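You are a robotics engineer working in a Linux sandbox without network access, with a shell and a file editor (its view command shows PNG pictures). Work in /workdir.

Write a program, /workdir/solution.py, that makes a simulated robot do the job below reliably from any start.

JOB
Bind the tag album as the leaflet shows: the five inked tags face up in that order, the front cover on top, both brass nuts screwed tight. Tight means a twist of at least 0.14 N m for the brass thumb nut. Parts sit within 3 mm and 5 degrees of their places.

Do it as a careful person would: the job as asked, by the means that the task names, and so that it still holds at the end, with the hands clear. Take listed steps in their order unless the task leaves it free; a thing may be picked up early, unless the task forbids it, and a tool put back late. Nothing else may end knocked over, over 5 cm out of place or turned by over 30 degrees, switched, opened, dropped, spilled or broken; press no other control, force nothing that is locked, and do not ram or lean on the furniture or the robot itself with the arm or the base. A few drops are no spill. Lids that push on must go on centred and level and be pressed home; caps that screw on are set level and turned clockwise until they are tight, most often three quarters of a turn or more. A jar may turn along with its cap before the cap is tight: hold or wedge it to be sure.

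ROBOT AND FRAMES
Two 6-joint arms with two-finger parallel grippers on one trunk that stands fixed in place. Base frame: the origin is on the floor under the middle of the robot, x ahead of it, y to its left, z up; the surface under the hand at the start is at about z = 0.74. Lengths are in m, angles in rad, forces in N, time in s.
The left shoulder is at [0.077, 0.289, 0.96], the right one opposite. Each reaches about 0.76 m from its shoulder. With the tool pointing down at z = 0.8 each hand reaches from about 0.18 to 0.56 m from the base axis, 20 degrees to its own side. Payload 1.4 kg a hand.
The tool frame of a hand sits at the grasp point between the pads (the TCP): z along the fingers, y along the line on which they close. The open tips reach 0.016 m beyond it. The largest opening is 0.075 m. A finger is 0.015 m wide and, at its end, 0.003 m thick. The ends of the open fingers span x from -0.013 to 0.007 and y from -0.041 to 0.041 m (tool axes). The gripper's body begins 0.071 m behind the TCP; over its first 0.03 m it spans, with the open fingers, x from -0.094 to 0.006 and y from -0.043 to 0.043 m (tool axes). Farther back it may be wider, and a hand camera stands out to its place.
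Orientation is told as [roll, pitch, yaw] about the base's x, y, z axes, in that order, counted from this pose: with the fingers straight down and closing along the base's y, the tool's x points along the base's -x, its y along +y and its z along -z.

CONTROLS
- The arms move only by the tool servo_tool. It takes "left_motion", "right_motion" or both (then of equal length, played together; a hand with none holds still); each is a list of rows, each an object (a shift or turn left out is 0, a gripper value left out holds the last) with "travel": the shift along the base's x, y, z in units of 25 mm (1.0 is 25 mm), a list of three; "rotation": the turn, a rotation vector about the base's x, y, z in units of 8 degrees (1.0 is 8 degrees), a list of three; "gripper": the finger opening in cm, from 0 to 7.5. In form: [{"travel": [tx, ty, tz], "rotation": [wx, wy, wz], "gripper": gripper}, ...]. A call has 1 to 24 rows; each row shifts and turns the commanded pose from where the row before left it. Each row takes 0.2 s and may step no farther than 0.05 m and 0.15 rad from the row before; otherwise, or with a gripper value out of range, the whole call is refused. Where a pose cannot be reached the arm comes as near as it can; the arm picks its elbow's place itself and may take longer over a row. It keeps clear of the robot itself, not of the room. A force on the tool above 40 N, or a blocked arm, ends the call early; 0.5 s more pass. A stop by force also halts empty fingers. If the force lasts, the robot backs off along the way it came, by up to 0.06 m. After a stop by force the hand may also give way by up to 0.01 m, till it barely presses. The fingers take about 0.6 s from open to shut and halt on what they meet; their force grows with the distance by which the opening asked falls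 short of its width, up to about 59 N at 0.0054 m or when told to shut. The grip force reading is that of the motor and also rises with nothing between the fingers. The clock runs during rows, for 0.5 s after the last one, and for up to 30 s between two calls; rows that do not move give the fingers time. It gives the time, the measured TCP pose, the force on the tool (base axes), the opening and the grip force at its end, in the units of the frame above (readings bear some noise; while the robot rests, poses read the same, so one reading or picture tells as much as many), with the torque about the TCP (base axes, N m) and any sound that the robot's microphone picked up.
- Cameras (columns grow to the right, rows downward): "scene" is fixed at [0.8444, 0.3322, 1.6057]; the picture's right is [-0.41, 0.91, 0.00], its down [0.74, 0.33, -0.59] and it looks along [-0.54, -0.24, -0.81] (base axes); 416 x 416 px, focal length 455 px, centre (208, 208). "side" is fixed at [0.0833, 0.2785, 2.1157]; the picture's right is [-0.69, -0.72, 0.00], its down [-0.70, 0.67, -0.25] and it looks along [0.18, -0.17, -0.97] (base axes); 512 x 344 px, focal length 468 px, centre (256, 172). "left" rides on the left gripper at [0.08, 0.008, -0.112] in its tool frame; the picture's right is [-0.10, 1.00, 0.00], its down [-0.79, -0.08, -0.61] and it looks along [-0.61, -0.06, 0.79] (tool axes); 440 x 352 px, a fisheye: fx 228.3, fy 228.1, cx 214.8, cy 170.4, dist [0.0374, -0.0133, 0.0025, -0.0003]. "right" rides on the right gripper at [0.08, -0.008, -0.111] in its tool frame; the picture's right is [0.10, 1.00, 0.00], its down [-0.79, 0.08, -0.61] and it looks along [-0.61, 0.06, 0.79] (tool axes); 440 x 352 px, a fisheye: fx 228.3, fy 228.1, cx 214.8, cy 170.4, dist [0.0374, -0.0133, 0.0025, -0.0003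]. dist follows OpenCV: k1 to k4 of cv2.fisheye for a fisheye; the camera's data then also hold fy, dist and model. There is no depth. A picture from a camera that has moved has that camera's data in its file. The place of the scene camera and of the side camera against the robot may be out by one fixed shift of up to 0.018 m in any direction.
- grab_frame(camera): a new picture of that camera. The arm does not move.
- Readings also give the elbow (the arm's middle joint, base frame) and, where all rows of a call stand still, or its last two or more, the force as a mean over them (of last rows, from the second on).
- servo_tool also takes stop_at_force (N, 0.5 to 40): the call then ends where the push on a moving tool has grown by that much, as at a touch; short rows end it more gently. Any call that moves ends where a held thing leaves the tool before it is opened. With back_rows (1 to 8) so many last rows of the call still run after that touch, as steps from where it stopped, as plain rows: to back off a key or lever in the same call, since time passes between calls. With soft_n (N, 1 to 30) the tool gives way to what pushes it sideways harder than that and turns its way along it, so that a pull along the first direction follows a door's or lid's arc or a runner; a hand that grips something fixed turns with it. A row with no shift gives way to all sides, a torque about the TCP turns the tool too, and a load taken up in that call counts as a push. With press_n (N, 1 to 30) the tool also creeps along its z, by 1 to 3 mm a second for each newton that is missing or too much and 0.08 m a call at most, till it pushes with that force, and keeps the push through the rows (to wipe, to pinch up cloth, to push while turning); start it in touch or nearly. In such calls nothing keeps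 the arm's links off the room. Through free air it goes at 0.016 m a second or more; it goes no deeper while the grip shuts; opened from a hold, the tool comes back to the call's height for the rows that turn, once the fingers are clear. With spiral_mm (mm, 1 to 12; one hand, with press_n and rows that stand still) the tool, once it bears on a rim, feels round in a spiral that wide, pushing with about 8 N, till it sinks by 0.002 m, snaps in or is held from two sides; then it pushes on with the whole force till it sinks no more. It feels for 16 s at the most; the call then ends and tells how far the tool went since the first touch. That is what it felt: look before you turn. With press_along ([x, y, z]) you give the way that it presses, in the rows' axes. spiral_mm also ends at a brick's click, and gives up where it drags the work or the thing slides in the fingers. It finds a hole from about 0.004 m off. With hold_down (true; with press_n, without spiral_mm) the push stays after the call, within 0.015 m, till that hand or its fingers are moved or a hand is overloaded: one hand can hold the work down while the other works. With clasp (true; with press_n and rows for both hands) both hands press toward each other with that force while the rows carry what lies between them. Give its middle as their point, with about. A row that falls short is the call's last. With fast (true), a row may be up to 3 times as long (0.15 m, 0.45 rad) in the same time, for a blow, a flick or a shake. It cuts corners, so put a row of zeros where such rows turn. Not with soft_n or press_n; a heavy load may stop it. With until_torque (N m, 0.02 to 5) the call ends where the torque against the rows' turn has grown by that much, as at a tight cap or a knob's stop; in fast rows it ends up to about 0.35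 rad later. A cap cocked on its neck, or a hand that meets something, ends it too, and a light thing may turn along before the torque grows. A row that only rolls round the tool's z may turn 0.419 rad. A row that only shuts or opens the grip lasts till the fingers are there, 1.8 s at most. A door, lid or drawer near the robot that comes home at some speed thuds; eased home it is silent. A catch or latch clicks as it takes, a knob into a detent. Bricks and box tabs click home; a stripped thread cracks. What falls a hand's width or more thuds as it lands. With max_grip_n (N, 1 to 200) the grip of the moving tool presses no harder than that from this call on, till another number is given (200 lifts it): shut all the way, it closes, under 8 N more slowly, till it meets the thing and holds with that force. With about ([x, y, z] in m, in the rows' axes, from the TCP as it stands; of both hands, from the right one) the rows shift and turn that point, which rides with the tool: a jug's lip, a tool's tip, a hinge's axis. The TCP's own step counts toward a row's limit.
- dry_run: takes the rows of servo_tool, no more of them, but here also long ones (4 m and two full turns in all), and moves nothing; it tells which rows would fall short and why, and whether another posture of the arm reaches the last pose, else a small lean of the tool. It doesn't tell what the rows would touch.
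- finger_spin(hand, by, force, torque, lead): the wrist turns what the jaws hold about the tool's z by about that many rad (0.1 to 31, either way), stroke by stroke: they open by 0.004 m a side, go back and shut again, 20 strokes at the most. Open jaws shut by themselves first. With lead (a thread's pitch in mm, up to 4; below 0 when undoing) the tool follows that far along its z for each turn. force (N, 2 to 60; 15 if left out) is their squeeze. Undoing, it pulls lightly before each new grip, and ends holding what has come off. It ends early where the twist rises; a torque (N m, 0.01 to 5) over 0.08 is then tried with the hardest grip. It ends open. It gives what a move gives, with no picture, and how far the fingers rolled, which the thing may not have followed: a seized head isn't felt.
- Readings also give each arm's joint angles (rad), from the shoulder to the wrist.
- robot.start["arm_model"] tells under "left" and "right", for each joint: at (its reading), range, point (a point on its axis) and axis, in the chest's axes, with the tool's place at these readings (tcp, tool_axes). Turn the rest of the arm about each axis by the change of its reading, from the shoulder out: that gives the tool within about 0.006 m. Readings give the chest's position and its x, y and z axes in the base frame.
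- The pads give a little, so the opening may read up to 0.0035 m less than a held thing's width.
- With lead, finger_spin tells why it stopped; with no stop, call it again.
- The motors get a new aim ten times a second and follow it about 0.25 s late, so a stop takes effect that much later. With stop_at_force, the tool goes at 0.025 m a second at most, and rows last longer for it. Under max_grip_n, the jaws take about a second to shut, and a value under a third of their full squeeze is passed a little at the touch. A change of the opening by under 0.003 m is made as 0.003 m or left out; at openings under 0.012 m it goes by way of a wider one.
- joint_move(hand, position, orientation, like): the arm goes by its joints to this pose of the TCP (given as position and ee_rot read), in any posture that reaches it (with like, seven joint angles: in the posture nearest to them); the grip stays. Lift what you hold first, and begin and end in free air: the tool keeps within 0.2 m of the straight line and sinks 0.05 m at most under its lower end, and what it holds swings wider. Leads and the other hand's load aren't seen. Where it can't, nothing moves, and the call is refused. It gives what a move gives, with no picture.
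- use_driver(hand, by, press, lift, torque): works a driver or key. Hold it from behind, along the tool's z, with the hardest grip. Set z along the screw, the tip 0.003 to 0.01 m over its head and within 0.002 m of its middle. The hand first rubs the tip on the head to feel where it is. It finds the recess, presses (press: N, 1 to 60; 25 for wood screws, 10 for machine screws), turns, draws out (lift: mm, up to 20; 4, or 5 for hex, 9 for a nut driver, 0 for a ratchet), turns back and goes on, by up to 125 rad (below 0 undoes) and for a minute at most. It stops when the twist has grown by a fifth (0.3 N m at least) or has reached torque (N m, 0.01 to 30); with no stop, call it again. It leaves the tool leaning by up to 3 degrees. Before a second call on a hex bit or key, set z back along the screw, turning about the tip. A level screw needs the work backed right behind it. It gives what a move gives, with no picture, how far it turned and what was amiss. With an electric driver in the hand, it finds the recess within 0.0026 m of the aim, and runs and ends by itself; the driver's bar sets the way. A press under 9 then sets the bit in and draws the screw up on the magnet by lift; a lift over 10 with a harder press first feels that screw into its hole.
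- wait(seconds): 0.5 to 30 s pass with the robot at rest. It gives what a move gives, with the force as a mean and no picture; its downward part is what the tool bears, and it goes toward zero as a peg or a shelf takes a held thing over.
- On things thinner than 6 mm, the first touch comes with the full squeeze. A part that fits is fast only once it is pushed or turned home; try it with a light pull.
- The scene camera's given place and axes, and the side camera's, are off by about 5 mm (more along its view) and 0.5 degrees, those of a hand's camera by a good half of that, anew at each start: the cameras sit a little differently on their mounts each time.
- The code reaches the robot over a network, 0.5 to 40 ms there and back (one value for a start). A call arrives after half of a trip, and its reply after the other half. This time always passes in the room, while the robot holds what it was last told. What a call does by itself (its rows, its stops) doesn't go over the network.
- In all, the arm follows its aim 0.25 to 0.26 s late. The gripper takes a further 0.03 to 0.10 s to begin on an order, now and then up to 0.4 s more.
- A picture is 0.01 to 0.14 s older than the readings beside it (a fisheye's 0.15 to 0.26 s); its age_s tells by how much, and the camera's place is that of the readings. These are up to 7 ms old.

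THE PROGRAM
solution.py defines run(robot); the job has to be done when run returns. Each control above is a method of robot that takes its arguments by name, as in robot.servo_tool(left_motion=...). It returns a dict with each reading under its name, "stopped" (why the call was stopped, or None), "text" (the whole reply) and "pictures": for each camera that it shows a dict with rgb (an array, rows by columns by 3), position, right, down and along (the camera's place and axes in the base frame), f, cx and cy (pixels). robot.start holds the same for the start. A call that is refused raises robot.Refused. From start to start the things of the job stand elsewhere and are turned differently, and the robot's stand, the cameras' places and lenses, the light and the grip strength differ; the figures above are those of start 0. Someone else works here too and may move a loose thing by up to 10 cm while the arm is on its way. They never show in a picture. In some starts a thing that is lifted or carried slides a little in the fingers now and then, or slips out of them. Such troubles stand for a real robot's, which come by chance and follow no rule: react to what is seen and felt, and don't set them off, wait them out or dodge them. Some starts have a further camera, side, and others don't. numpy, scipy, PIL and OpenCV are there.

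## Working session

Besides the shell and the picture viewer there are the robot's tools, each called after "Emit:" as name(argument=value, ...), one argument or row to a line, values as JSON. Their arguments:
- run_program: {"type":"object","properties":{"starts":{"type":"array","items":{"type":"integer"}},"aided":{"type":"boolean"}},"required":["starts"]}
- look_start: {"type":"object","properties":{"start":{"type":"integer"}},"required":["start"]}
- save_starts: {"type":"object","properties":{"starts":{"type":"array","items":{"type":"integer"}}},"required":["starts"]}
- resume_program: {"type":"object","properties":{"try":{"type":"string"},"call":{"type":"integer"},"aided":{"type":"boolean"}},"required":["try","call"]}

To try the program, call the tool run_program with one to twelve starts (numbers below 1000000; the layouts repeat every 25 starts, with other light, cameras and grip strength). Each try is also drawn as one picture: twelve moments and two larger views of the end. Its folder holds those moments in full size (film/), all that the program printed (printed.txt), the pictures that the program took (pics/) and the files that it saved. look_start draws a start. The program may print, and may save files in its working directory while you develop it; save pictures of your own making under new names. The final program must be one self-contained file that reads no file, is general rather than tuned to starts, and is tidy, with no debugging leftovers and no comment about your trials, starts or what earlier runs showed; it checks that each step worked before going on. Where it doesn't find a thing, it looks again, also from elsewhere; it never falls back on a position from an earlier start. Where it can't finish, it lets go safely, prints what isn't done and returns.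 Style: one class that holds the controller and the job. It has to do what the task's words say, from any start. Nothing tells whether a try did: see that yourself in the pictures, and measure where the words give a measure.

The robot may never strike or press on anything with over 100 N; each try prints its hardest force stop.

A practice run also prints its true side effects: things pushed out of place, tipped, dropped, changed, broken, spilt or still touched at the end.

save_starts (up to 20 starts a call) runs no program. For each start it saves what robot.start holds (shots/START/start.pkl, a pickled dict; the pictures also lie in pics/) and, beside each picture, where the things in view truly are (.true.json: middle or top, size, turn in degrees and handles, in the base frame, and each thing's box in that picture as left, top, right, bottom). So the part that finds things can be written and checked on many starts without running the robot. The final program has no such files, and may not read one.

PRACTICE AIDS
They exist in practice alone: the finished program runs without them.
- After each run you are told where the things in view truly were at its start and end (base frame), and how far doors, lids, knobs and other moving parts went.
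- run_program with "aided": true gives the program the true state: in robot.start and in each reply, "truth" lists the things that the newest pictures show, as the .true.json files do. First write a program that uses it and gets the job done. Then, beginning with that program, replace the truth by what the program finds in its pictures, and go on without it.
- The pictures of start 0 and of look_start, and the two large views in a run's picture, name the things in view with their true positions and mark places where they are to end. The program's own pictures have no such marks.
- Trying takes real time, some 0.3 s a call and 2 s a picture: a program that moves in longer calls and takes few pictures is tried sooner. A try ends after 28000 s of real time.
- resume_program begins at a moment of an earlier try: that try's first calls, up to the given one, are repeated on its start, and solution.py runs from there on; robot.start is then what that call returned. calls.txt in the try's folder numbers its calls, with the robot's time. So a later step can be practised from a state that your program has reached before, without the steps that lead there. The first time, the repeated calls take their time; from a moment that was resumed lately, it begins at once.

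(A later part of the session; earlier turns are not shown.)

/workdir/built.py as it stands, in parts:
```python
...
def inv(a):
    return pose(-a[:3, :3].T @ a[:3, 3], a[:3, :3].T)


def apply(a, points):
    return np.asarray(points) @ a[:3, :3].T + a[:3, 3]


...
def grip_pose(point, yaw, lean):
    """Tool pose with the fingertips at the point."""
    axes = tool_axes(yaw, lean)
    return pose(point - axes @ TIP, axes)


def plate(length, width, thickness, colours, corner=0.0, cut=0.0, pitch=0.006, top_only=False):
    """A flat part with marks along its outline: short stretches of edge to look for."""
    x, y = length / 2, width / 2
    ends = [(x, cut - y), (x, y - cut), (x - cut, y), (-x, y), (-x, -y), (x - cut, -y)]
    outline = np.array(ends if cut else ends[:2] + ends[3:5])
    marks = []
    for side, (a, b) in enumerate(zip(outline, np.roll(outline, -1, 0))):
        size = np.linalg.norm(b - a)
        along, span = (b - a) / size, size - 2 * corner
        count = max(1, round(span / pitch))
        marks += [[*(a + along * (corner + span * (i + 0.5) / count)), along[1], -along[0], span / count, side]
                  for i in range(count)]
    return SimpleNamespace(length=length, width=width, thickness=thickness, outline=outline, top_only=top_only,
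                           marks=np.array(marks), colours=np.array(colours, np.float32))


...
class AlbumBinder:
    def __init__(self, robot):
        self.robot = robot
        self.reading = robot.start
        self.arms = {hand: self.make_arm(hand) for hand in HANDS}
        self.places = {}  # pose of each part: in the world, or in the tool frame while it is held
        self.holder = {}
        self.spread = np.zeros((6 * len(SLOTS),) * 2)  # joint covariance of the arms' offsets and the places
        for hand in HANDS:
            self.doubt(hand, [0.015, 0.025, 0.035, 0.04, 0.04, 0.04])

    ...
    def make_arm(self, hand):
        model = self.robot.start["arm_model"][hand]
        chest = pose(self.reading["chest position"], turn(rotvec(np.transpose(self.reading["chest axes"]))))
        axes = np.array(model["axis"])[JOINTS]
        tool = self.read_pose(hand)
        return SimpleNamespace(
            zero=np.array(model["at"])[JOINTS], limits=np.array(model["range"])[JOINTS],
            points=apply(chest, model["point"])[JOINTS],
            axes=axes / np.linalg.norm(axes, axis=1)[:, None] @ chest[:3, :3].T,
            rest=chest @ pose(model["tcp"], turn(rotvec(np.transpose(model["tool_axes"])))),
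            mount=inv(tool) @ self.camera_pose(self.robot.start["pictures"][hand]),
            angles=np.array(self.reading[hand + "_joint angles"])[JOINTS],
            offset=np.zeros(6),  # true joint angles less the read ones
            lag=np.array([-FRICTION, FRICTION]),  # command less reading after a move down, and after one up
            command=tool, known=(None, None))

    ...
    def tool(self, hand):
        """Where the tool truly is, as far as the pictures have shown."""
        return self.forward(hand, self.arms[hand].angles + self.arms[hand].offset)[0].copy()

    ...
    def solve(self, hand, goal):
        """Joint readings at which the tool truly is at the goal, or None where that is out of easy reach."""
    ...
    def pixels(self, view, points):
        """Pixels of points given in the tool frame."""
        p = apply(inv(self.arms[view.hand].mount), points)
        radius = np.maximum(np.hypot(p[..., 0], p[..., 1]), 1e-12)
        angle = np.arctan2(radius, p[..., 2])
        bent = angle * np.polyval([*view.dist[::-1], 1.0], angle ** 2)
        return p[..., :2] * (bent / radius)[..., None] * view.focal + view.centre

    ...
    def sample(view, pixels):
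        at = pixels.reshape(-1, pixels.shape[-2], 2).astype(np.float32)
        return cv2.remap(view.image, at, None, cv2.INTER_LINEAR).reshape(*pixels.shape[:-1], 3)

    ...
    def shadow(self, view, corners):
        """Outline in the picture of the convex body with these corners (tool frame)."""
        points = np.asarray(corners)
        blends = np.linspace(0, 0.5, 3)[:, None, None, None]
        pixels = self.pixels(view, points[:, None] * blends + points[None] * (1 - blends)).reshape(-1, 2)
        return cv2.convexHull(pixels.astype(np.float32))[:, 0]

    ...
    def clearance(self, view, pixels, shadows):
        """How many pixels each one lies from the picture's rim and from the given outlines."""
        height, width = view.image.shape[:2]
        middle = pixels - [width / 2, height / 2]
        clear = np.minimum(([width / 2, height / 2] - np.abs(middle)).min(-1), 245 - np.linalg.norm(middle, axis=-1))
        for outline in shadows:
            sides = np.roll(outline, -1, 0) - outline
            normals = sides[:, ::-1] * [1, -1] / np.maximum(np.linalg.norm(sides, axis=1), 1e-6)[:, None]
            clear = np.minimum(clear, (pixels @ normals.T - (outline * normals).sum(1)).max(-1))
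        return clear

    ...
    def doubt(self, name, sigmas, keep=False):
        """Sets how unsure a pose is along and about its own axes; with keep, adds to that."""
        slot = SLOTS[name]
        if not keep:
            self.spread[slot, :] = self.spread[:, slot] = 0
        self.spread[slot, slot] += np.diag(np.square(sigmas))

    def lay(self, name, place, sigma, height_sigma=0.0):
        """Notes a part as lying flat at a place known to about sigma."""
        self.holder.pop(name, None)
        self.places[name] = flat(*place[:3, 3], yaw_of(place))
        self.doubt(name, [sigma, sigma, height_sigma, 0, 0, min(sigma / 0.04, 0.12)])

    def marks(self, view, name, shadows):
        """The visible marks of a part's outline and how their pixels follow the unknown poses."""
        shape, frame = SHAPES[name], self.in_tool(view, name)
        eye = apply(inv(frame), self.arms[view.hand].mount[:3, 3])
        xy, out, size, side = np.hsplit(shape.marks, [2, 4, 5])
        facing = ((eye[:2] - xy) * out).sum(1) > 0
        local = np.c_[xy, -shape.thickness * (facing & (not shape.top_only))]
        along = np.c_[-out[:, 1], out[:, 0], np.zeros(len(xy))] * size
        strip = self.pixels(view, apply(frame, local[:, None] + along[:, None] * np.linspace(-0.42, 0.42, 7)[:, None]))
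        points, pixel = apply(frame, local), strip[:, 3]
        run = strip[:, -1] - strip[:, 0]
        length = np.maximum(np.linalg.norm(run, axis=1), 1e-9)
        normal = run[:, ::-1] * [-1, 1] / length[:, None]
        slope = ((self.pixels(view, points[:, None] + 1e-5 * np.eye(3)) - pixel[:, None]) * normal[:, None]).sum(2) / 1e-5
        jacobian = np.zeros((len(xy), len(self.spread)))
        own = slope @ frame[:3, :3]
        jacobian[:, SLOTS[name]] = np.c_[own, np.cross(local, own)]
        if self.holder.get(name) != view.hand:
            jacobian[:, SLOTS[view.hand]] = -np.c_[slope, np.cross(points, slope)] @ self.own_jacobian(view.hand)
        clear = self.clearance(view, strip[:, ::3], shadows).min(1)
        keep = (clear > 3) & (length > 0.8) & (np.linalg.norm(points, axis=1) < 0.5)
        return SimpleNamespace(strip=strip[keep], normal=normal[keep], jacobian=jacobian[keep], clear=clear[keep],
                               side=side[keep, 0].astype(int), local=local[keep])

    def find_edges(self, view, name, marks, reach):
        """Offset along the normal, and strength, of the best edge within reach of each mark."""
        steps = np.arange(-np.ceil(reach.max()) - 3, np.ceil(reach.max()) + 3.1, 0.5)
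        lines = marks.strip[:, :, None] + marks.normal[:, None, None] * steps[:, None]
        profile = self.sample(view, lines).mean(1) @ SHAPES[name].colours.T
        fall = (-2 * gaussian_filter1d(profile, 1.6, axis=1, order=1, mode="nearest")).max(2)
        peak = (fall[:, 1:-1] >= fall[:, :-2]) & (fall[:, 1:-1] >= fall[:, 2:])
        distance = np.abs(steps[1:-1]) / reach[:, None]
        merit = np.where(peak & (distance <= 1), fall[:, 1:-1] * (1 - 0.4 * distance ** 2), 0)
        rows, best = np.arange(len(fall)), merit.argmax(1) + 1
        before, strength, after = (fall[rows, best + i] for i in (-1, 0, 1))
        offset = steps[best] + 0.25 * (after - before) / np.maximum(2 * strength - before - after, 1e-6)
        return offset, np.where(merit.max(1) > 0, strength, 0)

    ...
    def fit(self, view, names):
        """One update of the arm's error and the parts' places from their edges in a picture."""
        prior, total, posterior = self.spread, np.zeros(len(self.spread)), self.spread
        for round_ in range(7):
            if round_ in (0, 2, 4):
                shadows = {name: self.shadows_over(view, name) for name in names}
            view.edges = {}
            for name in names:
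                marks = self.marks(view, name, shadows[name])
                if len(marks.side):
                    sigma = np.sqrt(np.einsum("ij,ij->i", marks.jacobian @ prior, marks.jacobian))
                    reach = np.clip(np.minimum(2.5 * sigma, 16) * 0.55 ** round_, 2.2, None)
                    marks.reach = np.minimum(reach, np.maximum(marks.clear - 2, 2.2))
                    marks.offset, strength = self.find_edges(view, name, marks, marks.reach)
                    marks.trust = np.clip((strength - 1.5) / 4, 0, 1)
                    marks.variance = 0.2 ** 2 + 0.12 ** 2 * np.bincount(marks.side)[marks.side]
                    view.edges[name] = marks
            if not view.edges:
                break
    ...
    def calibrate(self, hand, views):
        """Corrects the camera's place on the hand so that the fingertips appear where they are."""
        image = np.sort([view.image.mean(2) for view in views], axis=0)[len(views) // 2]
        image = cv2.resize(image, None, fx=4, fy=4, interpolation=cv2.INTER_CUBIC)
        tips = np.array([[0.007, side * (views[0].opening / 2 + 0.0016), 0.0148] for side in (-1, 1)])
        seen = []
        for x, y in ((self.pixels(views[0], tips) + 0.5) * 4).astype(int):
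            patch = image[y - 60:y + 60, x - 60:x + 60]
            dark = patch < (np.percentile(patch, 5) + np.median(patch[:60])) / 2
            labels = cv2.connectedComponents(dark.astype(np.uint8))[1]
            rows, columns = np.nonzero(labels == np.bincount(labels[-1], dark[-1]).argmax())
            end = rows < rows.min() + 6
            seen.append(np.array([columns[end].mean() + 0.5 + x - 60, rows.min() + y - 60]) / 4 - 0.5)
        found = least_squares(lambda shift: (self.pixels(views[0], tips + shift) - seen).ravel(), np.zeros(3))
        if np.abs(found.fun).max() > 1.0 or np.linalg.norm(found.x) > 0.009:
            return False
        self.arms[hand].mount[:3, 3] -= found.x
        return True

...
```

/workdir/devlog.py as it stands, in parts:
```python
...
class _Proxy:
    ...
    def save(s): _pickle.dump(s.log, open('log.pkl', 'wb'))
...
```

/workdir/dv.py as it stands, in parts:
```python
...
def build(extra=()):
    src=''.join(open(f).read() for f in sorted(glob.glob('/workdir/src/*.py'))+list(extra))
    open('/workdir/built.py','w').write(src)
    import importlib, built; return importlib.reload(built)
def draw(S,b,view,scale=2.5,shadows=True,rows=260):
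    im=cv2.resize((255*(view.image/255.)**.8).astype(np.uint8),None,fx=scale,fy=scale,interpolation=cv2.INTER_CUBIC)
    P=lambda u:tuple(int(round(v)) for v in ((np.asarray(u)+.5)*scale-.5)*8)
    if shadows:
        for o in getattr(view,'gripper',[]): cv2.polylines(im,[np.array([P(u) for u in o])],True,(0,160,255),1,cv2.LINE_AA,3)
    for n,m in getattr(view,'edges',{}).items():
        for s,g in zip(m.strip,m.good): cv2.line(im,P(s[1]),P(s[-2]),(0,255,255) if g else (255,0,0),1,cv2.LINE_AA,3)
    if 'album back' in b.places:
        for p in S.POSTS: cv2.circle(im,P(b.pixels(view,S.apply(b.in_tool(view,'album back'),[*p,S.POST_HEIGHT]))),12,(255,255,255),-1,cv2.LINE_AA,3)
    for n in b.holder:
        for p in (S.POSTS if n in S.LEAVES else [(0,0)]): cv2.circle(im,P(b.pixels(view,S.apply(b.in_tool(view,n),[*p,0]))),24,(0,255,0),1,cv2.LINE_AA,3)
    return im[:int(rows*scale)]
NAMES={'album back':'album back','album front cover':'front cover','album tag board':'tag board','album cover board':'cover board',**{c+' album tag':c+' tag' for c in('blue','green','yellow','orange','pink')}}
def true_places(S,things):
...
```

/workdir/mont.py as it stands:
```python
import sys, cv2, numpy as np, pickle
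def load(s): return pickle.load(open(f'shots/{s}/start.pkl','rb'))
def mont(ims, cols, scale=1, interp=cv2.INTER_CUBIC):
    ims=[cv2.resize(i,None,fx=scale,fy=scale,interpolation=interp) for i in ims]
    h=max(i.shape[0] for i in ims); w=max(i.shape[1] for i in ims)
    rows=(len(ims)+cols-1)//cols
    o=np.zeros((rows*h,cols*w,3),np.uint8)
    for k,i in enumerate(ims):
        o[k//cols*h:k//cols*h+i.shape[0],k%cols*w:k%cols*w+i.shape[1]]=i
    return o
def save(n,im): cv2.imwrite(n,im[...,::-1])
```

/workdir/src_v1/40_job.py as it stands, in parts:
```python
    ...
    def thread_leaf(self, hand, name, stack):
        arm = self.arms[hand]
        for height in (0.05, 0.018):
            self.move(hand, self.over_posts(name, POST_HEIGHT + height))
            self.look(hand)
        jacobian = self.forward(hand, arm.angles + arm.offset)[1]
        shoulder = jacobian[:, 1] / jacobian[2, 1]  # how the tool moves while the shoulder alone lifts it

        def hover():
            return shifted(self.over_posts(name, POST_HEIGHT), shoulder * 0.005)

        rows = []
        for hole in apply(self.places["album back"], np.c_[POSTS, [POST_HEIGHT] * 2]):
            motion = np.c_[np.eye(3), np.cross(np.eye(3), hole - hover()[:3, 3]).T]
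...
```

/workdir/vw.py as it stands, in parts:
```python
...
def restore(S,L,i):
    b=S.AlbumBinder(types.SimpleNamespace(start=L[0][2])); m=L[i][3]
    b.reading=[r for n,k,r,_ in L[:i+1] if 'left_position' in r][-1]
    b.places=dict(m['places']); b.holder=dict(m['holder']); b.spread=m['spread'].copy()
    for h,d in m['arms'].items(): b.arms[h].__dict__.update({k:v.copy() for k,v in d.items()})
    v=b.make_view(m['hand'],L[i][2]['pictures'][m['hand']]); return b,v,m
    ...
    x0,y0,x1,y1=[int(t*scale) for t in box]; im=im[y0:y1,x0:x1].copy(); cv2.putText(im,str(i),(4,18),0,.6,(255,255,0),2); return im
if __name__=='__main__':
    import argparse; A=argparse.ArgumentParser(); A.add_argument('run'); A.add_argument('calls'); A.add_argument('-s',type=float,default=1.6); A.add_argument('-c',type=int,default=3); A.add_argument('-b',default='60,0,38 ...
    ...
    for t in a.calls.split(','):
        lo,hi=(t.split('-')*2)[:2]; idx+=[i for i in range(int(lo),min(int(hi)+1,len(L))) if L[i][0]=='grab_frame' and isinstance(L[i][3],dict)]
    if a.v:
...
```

```bash
cd /workdir; python - <<'E'
from dv import *
S=build(); b=S.AlbumBinder(types.SimpleNamespace(start=load(7)))
S.BENT_ELBOW=0.2
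def el(h,g):
    q=b.solve(h,g); return np.nan if q is None else q[2]
print(b.arms['right'].limits.T, b.arms['right'].points)
for x in (.33,.36,.40,.422,.444):
    for y in (.12,.08,.04,0,-.04,-.08,-.11):
        o=[]
        for h in S.HANDS: o.append(min(el(h,S.grip_pose(np.array([x,y,z]),0,.35)) for z in(.76,.82)))
        for h in S.HANDS:
            p=np.array([x+.03,y+.018,.77]); d=p[:2]-b.arms[h].points[0,:2]; hd=np.arctan2(d[1],d[0])
            o.append(np.min([el(h,S.grip_pose(p+[0,0,z],hd+a,0)) for a in(-1.6,-.8,0,.8,1.6) for z in (0,.04)])); o.append(np.hypot(*d))
        print(x,y,np.array(o))
E
grep -h -o "[^.]*reach[^.]*\." runs/0*/printed.txt | sort | uniq -c | sort -rn | head; python - <<'E'
import pickle,glob,collections
C=collections.Counter()
for f in sorted(glob.glob('/workdir/runs/0[01]*/log.pkl')):
    try: L=pickle.load(open(f,'rb'))
    except Exception as e: continue
    for e in L:
        try: r=e[2] if isinstance(e[2],dict) else None
        except: continue
        if r and 'text' in r:
            if r.get('stopped'): C['S: '+str(r['stopped'])[:150]]+=1
            for l in r['text'].split('\n'):
                if ':' not in l[:25] and l: C[l[:160]]+=1
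for k,v in C.most_common(20): print(v,k)
E
```

```text
[[-2.58 -1.54  0.03 -1.54  0.03 -2.06]
 [ 3.02  2.06  3.05  1.54  3.11  2.06]] [[ 0.06 -0.3   0.92]
 [ 0.08 -0.31  0.96]
 [ 0.16 -0.38  1.2 ]
 [ 0.35 -0.54  1.2 ]
 [ 0.38 -0.57  1.12]
 [ 0.35 -0.54  1.09]]
0.33 0.12 [2.17 1.07 1.7  0.34  nan 0.53]
0.33 0.08 [2.05 1.35 1.58 0.36  nan 0.5 ]
0.33 0.04 [1.91 1.57 1.43 0.39 0.62 0.47]
0.33 0 [1.75 1.75 1.24 0.41 1.02 0.44]
0.33 -0.04 [1.57 1.91 0.99 0.44 1.26 0.41]
0.33 -0.08 [1.35 2.05 0.55 0.47 1.45 0.38]
0.33 -0.11 [1.15 2.14  nan 0.49 1.56 0.37]
0.36 0.12 [2.06 0.92 1.54 0.37  nan 0.55]
0.36 0.08 [1.95 1.23 1.42 0.39  nan 0.52]
0.36 0.04 [1.81 1.46 1.26 0.41  nan 0.49]
0.36 0 [1.65 1.65 1.05 0.43 0.77 0.46]
0.36 -0.04 [1.46 1.81 0.72 0.46 1.07 0.43]
0.36 -0.08 [1.23 1.95  nan 0.49 1.28 0.41]
0.36 -0.11 [1.01 2.03  nan 0.51 1.4  0.39]
0.4 0.12 [1.9  0.59 1.3  0.4   nan 0.57]
0.4 0.08 [1.79 1.02 1.16 0.42  nan 0.54]
0.4 0.04 [1.65 1.28 0.97 0.44  nan 0.51]
0.4 0 [1.49 1.49 0.65 0.47  nan 0.49]
0.4 -0.04 [1.28 1.65  nan 0.49 0.7  0.46]
0.4 -0.08 [1.02 1.79  nan 0.52 0.99 0.44]
0.4 -0.11 [0.73 1.87  nan 0.54 1.13 0.42]
0.422 0.12 [1.8  0.53 1.14 0.42  nan 0.59]
0.422 0.08 [1.69 0.87 0.98 0.44  nan 0.56]
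0.422 0.04 [1.55 1.17 0.73 0.46  nan 0.53]
0.422 0 [1.38 1.38  nan 0.48  nan 0.5 ]
0.422 -0.04 [1.17 1.55  nan 0.51  nan 0.48]
0.422 -0.08 [0.87 1.69  nan 0.53 0.76 0.46]
0.422 -0.11 [0.45 1.78  nan 0.55 0.95 0.44]
0.444 0.12 [1.7   nan 0.94 0.44  nan 0.6 ]
0.444 0.08 [1.58 0.66 0.73 0.46  nan 0.57]
0.444 0.04 [1.44 1.03  nan 0.48  nan 0.55]
0.444 0 [1.26 1.26  nan 0.5   nan 0.52]
0.444 -0.04 [1.03 1.44  nan 0.52  nan 0.5 ]
0.444 -0.08 [0.66 1.58  nan 0.55  nan 0.48]
0.444 -0.11 [ nan 1.67  nan 0.57 0.69 0.46]
      1    ! 65 servo_tool None ['right hand out of reach, approached as far as the arm can: row 20 (row 20: the arm would meet the other arm; short by 0.
      1    ! 57 servo_tool None ['right hand out of reach, approached as far as the arm can: row 1 (row 1: joint 4 at its end (1 is at the shoulder); short by 0.
      1    ! 51 servo_tool None ['right hand out of reach, approached as far as the arm can: row 1 (row 1: joint 6 at its end (1 is at the shoulder); short by 0.
      1    ! 46 servo_tool None ['right hand out of reach, approached as far as the arm can: row 1 (row 1: joint 6 at its end (1 is at the shoulder); short by 0.
      1    ! 43 servo_tool None ['right hand out of reach, approached as far as the arm can: row 1 (row 1: joint 6 at its end (1 is at the shoulder); short by 0.
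      1    ! 40 servo_tool None ['right hand out of reach, approached as far as the arm can: row 1 (row 1: joint 6 at its end (1 is at the shoulder); short by 0.
      1    ! 37 servo_tool None ['right hand out of reach, approached as far as the arm can: row 1 (row 1: joint 6 at its end (1 is at the shoulder); short by 0.
762 taken
575 left joints allow a turn about the tool's z of: [2.793, -1.222]
391 left joints allow a turn about the tool's z of: [2.793, -1.396]
187 left joints allow a turn about the tool's z of: [2.967, -1.222]
109 right joints allow a turn about the tool's z of: [1.92, -2.094]
93 right joints allow a turn about the tool's z of: [1.396, -2.793]
83 right joints allow a turn about the tool's z of: [1.222, -2.967]
79 right joints allow a turn about the tool's z of: [1.222, -2.793]
53 right joints allow a turn about the tool's z of: [3.665, -0.524]
50 right joints allow a turn about the tool's z of: [0.175, -4.014]
41 right joints allow a turn about the tool's z of: [2.967, -1.222]
32 right joints allow a turn about the tool's z of: [0.524, -3.665]
31 left joints allow a turn about the tool's z of: [2.269, -1.92]
30 left joints allow a turn about the tool's z of: [2.269, -2.269]
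30 right joints allow a turn about the tool's z of: [2.269, -2.269]
28 right joints allow a turn about the tool's z of: [2.094, -2.094]
23 right joints allow a turn about the tool's z of: [1.571, -2.618]
23 right joints allow a turn about the tool's z of: [0.698, -3.491]
21 right joints allow a turn about the tool's z of: [1.745, -2.443]
21 left joints allow a turn about the tool's z of: [2.443, -1.745]
```

```bash
cd /workdir; cat > a13.py <<'E'
from dv import *
from vw import restore
S=build(); ALL=pickle.load(open('layouts.pkl','rb'))
ims=[]
for s in (7,1,14,24,4,9):
    L=pickle.load(open(glob.glob(f'runs/02[12]_start{s}/log.pkl')[0],'rb'))
    idx=[i for i in range(len(L)) if L[i][0]=='grab_frame']
    b,v,m=restore(S,L,idx[2])
    for n in S.BOARDS: b.lay(n,ALL[s][n],.001)
    b.lay('album back',ALL[s]['album back'],.001)
    b.fit(v,list(b.places)); 
    xs=np.arange(.62,.2,-.001); ys=np.arange(.25,-.25,-.001)
    G=np.stack([*np.meshgrid(xs,ys,indexing='ij'),np.full((len(xs),len(ys)),.74)],-1)
    im=b.sample(v,b.pixels(v,S.apply(S.inv(b.tool('left')),G))).astype(np.uint8).copy()
    for x in (.3,.35,.4,.45):
        r=int((.62-x)*1000); cv2.line(im,(0,r),(40,r),(0,255,255)); cv2.putText(im,str(x),(42,r+4),0,.4,(0,255,255))
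    cv2.putText(im,str(s),(5,20),0,.7,(255,255,0),2); ims.append(im)
save('v/a.png',mont(ims,3))
E
python a13.py
```

```text
(no output)
```

View /workdir/v/a.png

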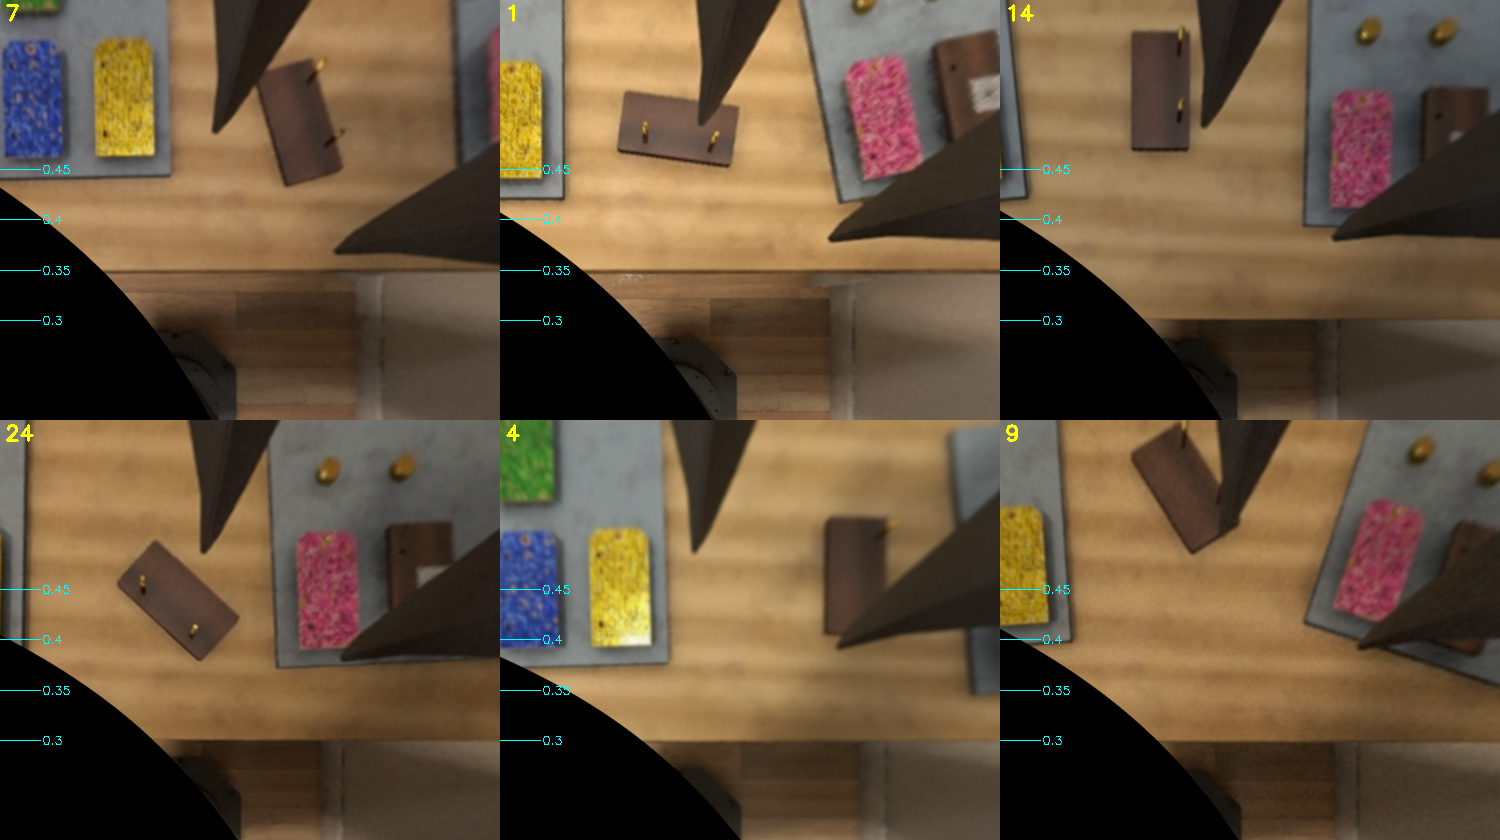

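```bash
cd /workdir; cat > src/00_head.py <<'E'
"""Binds the tag album: five tags and the front cover onto the posts, then both nuts.

The arms' readings are too rough for the posts, so the hand's camera guides every
approach.  Parts are found by colour and shape; a Kalman filter then fits their outlines
to the edges in each picture and so tracks the parts and the error of the arm's joints.
One arm works at a time while the other waits aside.

Poses are 4x4 matrices.  A part's frame sits in the middle of its top face, x along
its length towards the tags' eyelet, y towards the edge with the holes.
"""
from itertools import product
from types import SimpleNamespace

import cv2
import numpy as np
from scipy.ndimage import gaussian_filter1d
from scipy.optimize import least_squares
from scipy.spatial.transform import Rotation

SIDES = {"left": 1, "right": -1}
ARM, BACK, COVER = "arm", "album back", "front cover"
TAGS = ("blue tag", "green tag", "yellow tag", "orange tag", "pink tag")  # in the leaflet's order
LEAVES = TAGS + (COVER,)
NUTS = ("first nut", "second nut")
BOARDS = {"left": "left board", "right": "right board"}

TABLE = 0.74
SLAT = 0.008  # the leaves wait on slats of this height
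POSTS = np.array([[-0.034, 0.018], [0.030, 0.018]])
POST_HEIGHT = 0.025
NUT_HEIGHT = 0.012
NUT_SOCKET = 0.0037  # a nut slides this far onto its post before the thread takes
PITCH = 0.0008
STROKE = 1.6  # the wrist turns a nut from this roll to its opposite

TIP = np.array([0.005, 0.0, 0.015])  # middle of the fingertips in the tool frame
PAD = np.array([0.002, 0.0, 0.011])  # where the pads hold a round thing best
JOINTS = [0, 1, 3, 4, 5, 6]  # the readings that belong to real joints
FRICTION = np.array([0.008, 0.032, 0.018, 0.022, 0.018, 0.015])  # first guess of how far each joint trails
SCATTER = np.array([0.002, 0.003, 0.003, 0.003, 0.002, 0.002])  # how well a joint can be stopped
STIFFNESS = np.array([80.0, 80.0, 80.0, 10.0, 10.0, 10.0])  # N m a radian
ARM_DOUBT = np.array([0.015, 0.025, 0.035, 0.04, 0.04, 0.04])  # how far a joint may be from its reading
BENT_ELBOW = 0.5

SURVEY = ((0.53, 0.36), (0.55, 0.22), (0.53, 0.05), (0.40, 0.02), (0.42, 0.18), (0.42, 0.33))  # spots on a hand's side
CELL = 0.002
GRID = np.stack(np.meshgrid(np.arange(0.16, 0.74, CELL), np.arange(-0.6, 0.6, CELL)), -1)

# Logarithms of red to green, blue to green and green, counted from the colour of the table.
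COLOURS = {"wood": (0, 0, 0), "grey": (-0.25, 0.4, -0.06), "brown": (0.04, 0.21, -0.7), "brass": (0.05, -0.7, -0.6),
           "blue": (-0.45, 1.0, -0.62), "green": (-0.73, -0.54, -0.16), "yellow": (-0.06, -0.86, 0.13),
           "orange": (0.43, -0.75, -0.45), "pink": (0.46, 0.63, -0.52)}
COLOUR_SPREAD = np.array([0.12, 0.2, 0.4])


def turn(vector):
    return cv2.Rodrigues(np.asarray(vector, float))[0]


def pose(place=(0, 0, 0), axes=None):
    result = np.eye(4)
    result[:3, 3] = place
    if axes is not None:
        result[:3, :3] = axes
    return result


def flat(x, y, z=0.0, yaw=0.0):
    return pose((x, y, z), turn((0, 0, yaw)))


def inv(a):
    return pose(-a[:3, :3].T @ a[:3, 3], a[:3, :3].T)


def apply(a, points):
    return np.asarray(points) @ a[:3, :3].T + a[:3, 3]


def rotvec(axes):
    return Rotation.from_matrix(axes).as_rotvec()


def gap(a, b):
    """Shift and turn, in the base's axes, that take pose a to pose b."""
    return np.r_[b[:3, 3] - a[:3, 3], rotvec(b[:3, :3] @ a[:3, :3].T)]


def shifted(a, step):
    return pose(a[:3, 3] + step[:3], turn(step[3:]) @ a[:3, :3])


def raised(a, height):
    return pose(a[:3, 3] + [0, 0, height], a[:3, :3])


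def yaw_of(a):
    return np.arctan2(-a[0, 1], a[1, 1])


def wrap(angle):
    return (angle + np.pi) % (2 * np.pi) - np.pi


def tool_axes(yaw=0.0, lean=0.0):
    """Fingers down, leaning forward by lean, with the whole hand turned by yaw."""
    return turn((0, 0, yaw)) @ turn((0, -lean, 0)) @ np.diag([-1.0, 1.0, -1.0])


def grip_pose(point, yaw, lean, spot=PAD):
    """Tool pose with a spot of the hand at the point."""
    axes = tool_axes(yaw, lean)
    return pose(point - axes @ spot, axes)


def tolerances(frame, *sizes):
    """Weights for misses along and about the axes of a frame."""
    return np.kron(np.eye(2), frame[:3, :3].T) / np.array(sizes)[:, None]


def rectangle(length, width, cut=0.0):
    x, y = length / 2, width / 2
    corners = [(x, cut - y), (x, y - cut), (x - cut, y), (-x, y), (-x, -y), (x - cut, -y)]
    return np.array(corners if cut else corners[:2] + corners[3:5])


def edge_marks(outline, drop, corner=0.0, pitch=0.006):
    """Short stretches of an outline to look for: x, y, outward normal, length, side and depth of the lower edge."""
    marks = []
    for side, (a, b) in enumerate(zip(outline, np.roll(outline, -1, 0))):
        size = np.linalg.norm(b - a)
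        along, span = (b - a) / size, size - 2 * corner
        count = max(1, round(span / pitch))
        marks += [[*(a + along * (corner + span * (i + 0.5) / count)), along[1], -along[0], span / count, side, drop]
                  for i in range(count)]
    return np.array(marks)


def make_shapes():
    """What each part looks like.

    level is the height of its top where it waits, mixes are the mixes of red, green and blue that fall across
    its edge from the inside out, and signs are odd spots on it that tell which way round it lies.
    """
    def shape(outline, thickness, level, colour, mixes, marks, signs=()):
        return SimpleNamespace(outline=outline, width=np.ptp(outline[:, 1]), thickness=thickness, level=TABLE + level,
                               colour=colour, mixes=np.array(mixes, np.float32), marks=marks, signs=np.array(signs))

    tag, cover, board = rectangle(0.108, 0.054, 0.008), rectangle(0.114, 0.058), rectangle(0.26, 0.26)
    emblem = rectangle(0.03, 0.03)[::-1] - [0, 0.01]
    rim = 0.0095 * np.array([(np.cos(a), np.sin(a)) for a in np.arange(24) * np.pi / 12])
    rim_marks = edge_marks(rim, 0.0074)
    rim_marks[:, 5] //= 3
    inks = ((-1, 0, 1), (-0.7, 1.2, -0.5), (0, 1, -1), (1, -1, 0), (0.7, -1.1, 0.4))
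    shapes = {name: shape(tag, 0.0024, 0.0104 + SLAT, name.split()[0], [ink], edge_marks(tag, 0, 0.002),
                          [(*post, 0) for post in POSTS] + [(0.0525, y, 0) for y in (-0.0255, 0.0255)])
              for name, ink in zip(TAGS, inks)}
    shapes[COVER] = shape(cover, 0.0048, 0.0128 + SLAT, "brown", [(-0.3, -0.5, 0), (1, 0, -1)],
                          np.vstack([edge_marks(cover, 0.0048, 0.004), edge_marks(emblem, 0, 0.003) + np.eye(7)[5] * 4]),
                          list(product((-0.011, 0, 0.011), (-0.021, -0.012), (0,))))
    shapes[BACK] = shape(cover, 0.0058, 0.0058, "brown", [(-0.5, -0.3, 0)], edge_marks(cover, 0.0058, 0.004),
                         [(*post, z) for post in POSTS for z in (0.003, 0.006, 0.009)])
    for name in BOARDS.values():
        shapes[name] = shape(board, 0.008, 0.008, "grey", [(-1, 0, 1)], edge_marks(board, 0.008, 0.005, 0.0125))
    for name in NUTS:
        shapes[name] = shape(rim, 0.0074, 0.008 + NUT_HEIGHT, "brass", [(0.15, 0.35, -1)], rim_marks)
    return shapes


SHAPES = make_shapes()
SLOTS = {name: slice(6 * i, 6 * i + 6) for i, name in enumerate((ARM, *SHAPES))}


class AlbumBinder:
    def __init__(self, robot):
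        self.robot = robot
        self.reading = robot.start
        self.arms = {hand: self.make_arm(hand) for hand in SIDES}
        self.arm = self.arms["right"]  # the arm at work
        self.places = {}  # pose of each tracked part: in the world, or on its carrier
        self.carriers = {}  # the arm for the part that it holds, the album's back for what is on the posts
        self.hints = {}  # where the parts that are not tracked were last seen
        self.spread = np.zeros((6 * len(SLOTS),) * 2)  # joint covariance of the arm's error and the places
        self.doubt(ARM, ARM_DOUBT)
        self.origin = None  # joint readings at which the held part was taken
        self.stack = []  # leaves on the posts
        self.turned = {}  # for each nut on a post, how far it has been turned
        self.twists = {nut: [] for nut in NUTS}  # torque readings while it was
        self.tight = []

E
cat > src/10_move.py <<'E'
    # ------------------------------------------------------------------ arms

    def make_arm(self, hand):
        model = self.robot.start["arm_model"][hand]
        chest = pose(self.reading["chest position"], turn(rotvec(np.transpose(self.reading["chest axes"]))))
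        axes = np.array(model["axis"])[JOINTS]
        tool = self.read_pose(hand)
        return SimpleNamespace(
            hand=hand, zero=np.array(model["at"])[JOINTS], limits=np.array(model["range"])[JOINTS],
            points=apply(chest, model["point"])[JOINTS],
            axes=axes / np.linalg.norm(axes, axis=1)[:, None] @ chest[:3, :3].T,
            rest=chest @ pose(model["tcp"], turn(rotvec(np.transpose(model["tool_axes"])))),
            mount=inv(tool) @ self.camera_pose(self.robot.start["pictures"][hand]),
            angles=np.array(self.reading[hand + "_joint angles"])[JOINTS],
            offset=np.zeros(6),  # true joint angles less the read ones
            lag=np.array([-FRICTION, FRICTION]),  # command less reading after a move down, and after one up
            command=tool, known=(None, None), woods=[])

    def read(self, quantity):
        return self.reading[f"{self.arm.hand}_{quantity}"]

    def read_pose(self, hand):
        axes = Rotation.from_euler("xyz", self.reading[hand + "_ee_rot"]).as_matrix() @ tool_axes()
        return pose(self.reading[hand + "_position"], axes)

    def forward(self, angles):
        """Tool pose at these joint angles, and its Jacobian in the base's axes."""
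        arm, chain, axes, points = self.arm, np.eye(4), [], []
        if not np.array_equal(angles, arm.known[0]):
            for axis, point, angle in zip(arm.axes, arm.points, angles - arm.zero):
                axes.append(chain[:3, :3] @ axis)
                points.append(apply(chain, point))
                spin = turn(axis * angle)
                chain = chain @ pose(point - spin @ point, spin)
            tool = chain @ arm.rest
            arm.known = angles.copy(), (tool, np.vstack([np.cross(axes, tool[:3, 3] - points).T, np.transpose(axes)]))
        return arm.known[1]

    def tool(self, angles=None):
        """Where the tool truly is at the present or the given readings, as far as the pictures have shown."""
        return self.forward((self.arm.angles if angles is None else angles) + self.arm.offset)[0].copy()

    def jacobian(self):
        return self.forward(self.arm.angles + self.arm.offset)[1]

    def heading(self, point):
        x, y = point[:2] - self.arm.points[0, :2]
        return np.arctan2(y, x)

    def distance(self, hand, point):
        return np.linalg.norm(point[:2] - self.arms[hand].points[0, :2])

    def nearest(self, point):
        return min(SIDES, key=lambda hand: self.distance(hand, point))

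    def solve(self, goal, near=None):
        """Joint readings at which the tool truly is at the goal, or None where that is out of easy reach."""
        arm, heading = self.arm, self.heading(goal[:3, 3])
        sense = np.sign(arm.axes[0, 2])
        usual = np.array([sense * heading, 0.5, 1.4, 1.1, 1.57, -sense * wrap(yaw_of(goal) - heading)])
        angles = usual if near is None else near
        for _ in range(30):
            tool, jacobian = self.forward(angles + arm.offset)
            miss = gap(tool, goal)
            if np.abs(miss).max() < 1e-6:
                inside = (angles > arm.limits[:, 0] + 0.05).all() and (angles < arm.limits[:, 1] - 0.05).all()
                return angles if inside and angles[2] > BENT_ELBOW else None
            step = np.linalg.solve(jacobian.T @ jacobian + 1e-6 * np.eye(6), jacobian.T @ miss)
            angles = angles + step / max(1, np.abs(step).max() / 0.3)
        return None

    def reaches(self, *goals):
        """Whether the arm gets to these poses from above, with some room to correct."""
        solutions = (self.solve(raised(goal, height)) for goal in goals for height in (0, 0.06))
        return all(angles is not None and angles[2] > BENT_ELBOW + 0.15
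                   and np.abs(self.arm.limits - angles[:, None]).min() > 0.11 for angles in solutions)

    def note(self, reply):
        """Takes in new readings; after a move the joints, and a part in the fingers, are known less well."""
        self.reading = reply
        angles = np.array(self.read("joint angles"))[JOINTS]
        moved, self.arm.angles = np.abs(angles - self.arm.angles), angles
        self.doubt(ARM, min(moved.max(), 0.004) + 0.02 * moved + 0.005 * moved.max(), keep=True)
        if self.held():
            self.doubt(self.held(), min(moved.max(), 0.2) * np.array([0.01, 0.002, 0.005, 0.08, 0.15, 0.05]), keep=True)

    def send(self, commands, grip=None, **options):
        """Plays commanded poses as rows, cutting up any step that is too long for one."""
        arm, rows = self.arm, []
        for command in commands:
            step = gap(arm.command, command)
            count = 1 + int(max(np.linalg.norm(step[:3]) / 0.048, np.linalg.norm(step[3:]) / 0.145))
            rows += [{"travel": (step[:3] / count / 0.025).tolist(),
                      "rotation": (step[3:] / count / np.radians(8)).tolist()}] * count
            arm.command = command
        if grip is not None:
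            rows[0] = dict(rows[0], gripper=100 * grip)
        for first in range(0, len(rows), 24):
            self.note(self.robot.servo_tool(**{arm.hand + "_motion": rows[first:first + 24]}, **options))
            if self.reading["stopped"] or "out of reach" in self.reading["text"]:
                arm.command = self.read_pose(arm.hand)
                raise RuntimeError(f"the {arm.hand} arm stopped early ({self.reading['stopped'] or 'out of reach'})")

    def follow(self, path, grip=None, press=0.0):
        """Takes the joints through these readings, leading each by its friction.

        They come to rest at the end, or with press keep bearing down by about that many newtons.
        """
        arm = self.arm
        steps = np.diff([arm.angles, *path], axis=0)
        slack = arm.lag.mean(0)
        aims = path + np.where(np.abs(steps) > 1e-6, np.where(steps > 0, arm.lag[1], arm.lag[0]), slack)
        if press:
            aims = aims - [press * self.forward(angles)[1][2] / STIFFNESS for angles in path]
        aims = [*aims, aims[-1], aims[-1]] + ([] if press else [path[-1] + slack])
        self.send([self.forward(aim)[0] for aim in aims], grip)
        run = steps[-4:].sum(0)
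        rate = 0.4 * np.clip(np.abs(run) / 0.008, 0, 1) * (run * steps[-1] > 0) * (not press)
        arm.lag[(run > 0).astype(int), range(6)] += rate * np.clip(path[-1] - arm.angles, -0.02, 0.02)
        arm.lag = np.clip(arm.lag, np.outer([-2, 0], FRICTION) - 0.004, np.outer([0, 2], FRICTION) + 0.004)

    def shares(self, end, pace):
        """Shares of the way to these readings, one a row, that slow down towards its end."""
        length = np.abs(end - self.arm.angles).max()
        return np.sin(np.linspace(0, np.pi / 2, 3 + int(1.5 * length / pace))[1:])

    def drive(self, end, pace):
        self.follow(self.arm.angles + np.outer(self.shares(end, pace), end - self.arm.angles))

    def move(self, goal, pace=0.12, grip=None, press=0.0):
        """Takes the pads along a straight line to a pose."""
        start, end = self.arm.angles, self.solve(goal)
        if end is None:
            raise RuntimeError(f"a pose is out of the {self.arm.hand} arm's reach")
        first, last, path = apply(self.tool(), PAD), apply(goal, PAD), []
        for share in self.shares(end, pace):
            angles = start + share * (end - start)
            axes = self.tool(angles)[:3, :3]
            straight = self.solve(pose(first + share * (last - first) - axes @ PAD, axes), angles)
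            path.append(angles if straight is None else straight)
        self.follow(np.array(path), grip, press)

    def rise(self, height):
        """Lifts the tool: straight up where it can, else by the shoulder."""
        goal = raised(self.tool(), height)
        if self.solve(goal) is None:
            self.drive(self.arm.angles + np.eye(6)[1] * height / self.jacobian()[2, 1], 0.05)
        else:
            self.move(goal, 0.05)

    def nudge(self, goal, weights):
        """Corrects a small miss with the joints that promise the best result: each one used adds some scatter."""
        effect, miss = weights @ self.jacobian(), weights @ gap(self.tool(), goal)
        options = []
        for used in np.array(list(product((0, 1), repeat=6)))[1:]:
            columns = effect * used
            step = np.linalg.solve(columns.T @ columns + np.eye(6) / 0.1 ** 2, columns.T @ miss)
            options.append((np.sum((columns @ step - miss) ** 2) + np.sum((columns * SCATTER) ** 2), step))
        self.drive(self.arm.angles + min(options, key=lambda option: option[0])[1], 0.02)

    def set_grip(self, opening, force=200):
        self.send([self.arm.command] * 3, opening, max_grip_n=force)
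        return self.read("width")

    def restart_command(self):
        """In free air, makes the commanded pose a known one again after a call that ended early."""
        here = self.read_pose(self.arm.hand)
        orientation = Rotation.from_matrix(here[:3, :3] @ tool_axes().T).as_euler("xyz")
        self.note(self.robot.joint_move(hand=self.arm.hand, position=here[:3, 3].tolist(),
                                        orientation=orientation.tolist(), like=list(self.read("joint angles"))))
        self.arm.command = here

    def park(self):
        side = SIDES[self.arm.hand]
        self.rise(max(0.0, TABLE + 0.13 - self.tool()[2, 3]))
        self.move(pose((0.24, 0.45 * side, 0.93), tool_axes(0.6 * side, 0.1)))

    def use(self, hand):
        """Hands the work to an arm, which then has to find the parts for itself."""
        if hand != self.arm.hand:
            self.park()
            self.forget_all()
            self.arm = self.arms[hand]

E
cat > src/20_see.py <<'E'
    # ------------------------------------------------------------------ what is where

    def place(self, name):
        if name == ARM:
            return self.tool()
        return self.place(self.carriers[name]) @ self.places[name] if name in self.carriers else self.places[name]

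    def chain(self, name):
        return [name] + (self.chain(self.carriers[name]) if name in self.carriers else [])

    def held(self):
        return next((name for name, carrier in self.carriers.items() if carrier == ARM), None)

    def stack_height(self):
        return sum(SHAPES[name].thickness for name in self.stack)

    def doubt(self, name, sigmas, keep=False):
        """Sets how unsure a pose is along and about its own axes; with keep, adds to that."""
        slot = SLOTS[name]
        if not keep:
            self.spread[slot, :] = self.spread[:, slot] = 0
        self.spread[slot, slot] += np.diag(np.square(sigmas))

    def put(self, name, place, sigmas, carrier=None):
        """Notes a part's place, in the world or on a carrier."""
        self.places[name] = place
        self.carriers.pop(name, None)
        if carrier:
            self.carriers[name] = carrier
        self.doubt(name, sigmas)

    def lay(self, name, place, sigma):
        """Notes a part as lying about level at a place known to about sigma; a leaf may lie on or against anything."""
        height, tilt = (0.004, 0.03) if name in LEAVES else (0.0005, 0) if name in NUTS else (0, 0)
        spin = 0 if name in NUTS else min(sigma / 0.06, 0.1)
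        self.put(name, flat(*place[:3, 3], yaw_of(place)), [sigma, sigma, height, tilt, tilt, spin])

    def load_album(self):
        """Notes what is on the album's posts: the top leaf and the nuts."""
        for name in self.stack[:-1]:
            self.forget(name)
        for name in self.stack[-1:]:
            self.put(name, flat(0, 0, self.stack_height()), [0.0006, 0.0006, 0.0003, 0.004, 0.002, 0.012], BACK)
        for name, angle in self.turned.items():
            foot = max(POST_HEIGHT - NUT_SOCKET - PITCH * angle / (2 * np.pi), self.stack_height())
            self.put(name, flat(*POSTS[NUTS.index(name)], foot + NUT_HEIGHT), [0.0004, 0.0004, 0.001, 0, 0, 0], BACK)

    def forget(self, name):
        """Stops tracking a part and what it carries."""
        for other in [other for other, carrier in self.carriers.items() if carrier == name]:
            self.forget(other)
        if name in self.places:
            self.hints[name] = self.place(name)
            self.put(name, None, np.zeros(6))
            del self.places[name]

    def forget_all(self):
        for name in list(self.places):
            self.forget(name)
        self.doubt(ARM, ARM_DOUBT)

    def whereabouts(self, name):
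        return self.place(name) if name in self.places else self.hints.get(name)

    def memory(self):
        return dict(self.places), dict(self.carriers), self.spread.copy(), self.arm.offset

    def recall(self, memory):
        places, carriers, spread, self.arm.offset = memory
        self.places, self.carriers, self.spread = dict(places), dict(carriers), spread.copy()

    # ------------------------------------------------------------------ pictures

    @staticmethod
    def camera_pose(picture):
        axes = np.transpose([picture["right"], picture["down"], picture["along"]])
        return pose(picture["position"], turn(rotvec(axes)))

    def make_view(self, picture):
        view = SimpleNamespace(image=picture["rgb"].astype(np.float32), dist=picture["dist"],
                               focal=np.array([picture["f"], picture["fy"]]),
                               centre=np.array([picture["cx"], picture["cy"]]), opening=self.read("width"))
        finger = np.array([[0.007, 0, 0.016], [0.007, 0.003, 0.016], [0.002, 0, 0.016], [0.007, 0, -0.07],
                           [0.007, 0.026, -0.052], [0.007, 0.027, -0.068], [-0.07, 0, -0.07], [-0.07, 0.02, -0.07]])
        fingers = [(finger + [0, view.opening / 2, 0]) * [1, side, 1] for side in (-1, 1)]
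        body = list(product((0.007, -0.09), (-0.056, 0.056), (-0.063, -0.2)))
        view.gripper = [self.shadow(view, corners) for corners in fingers + [body]]
        return view

    def pixels(self, view, points):
        """Pixels of points given in the tool frame."""
        p = apply(inv(self.arm.mount), points)
        radius = np.maximum(np.hypot(p[..., 0], p[..., 1]), 1e-12)
        angle = np.minimum(np.arctan2(radius, p[..., 2]), 1.6)
        bent = angle * np.polyval([*view.dist[::-1], 1.0], angle ** 2)
        return p[..., :2] * (bent / radius)[..., None] * view.focal + view.centre

    @staticmethod
    def sample(image, pixels):
        at = pixels.reshape(-1, pixels.shape[-2], 2).astype(np.float32)
        return cv2.remap(image, at, None, cv2.INTER_LINEAR).reshape(*pixels.shape[:-1], *image.shape[2:])

    def in_tool(self, name):
        return inv(self.tool()) @ self.place(name)

    def shadow(self, view, corners):
        """Outline in the picture of the convex body with these corners (tool frame)."""
        points = np.asarray(corners)
        blends = np.linspace(0, 0.5, 3)[:, None, None, None]
        pixels = self.pixels(view, points[:, None] * blends + points[None] * (1 - blends)).reshape(-1, 2)
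        return cv2.convexHull(pixels.astype(np.float32))[:, 0]

    def part_shadow(self, view, name):
        shape = SHAPES[name]
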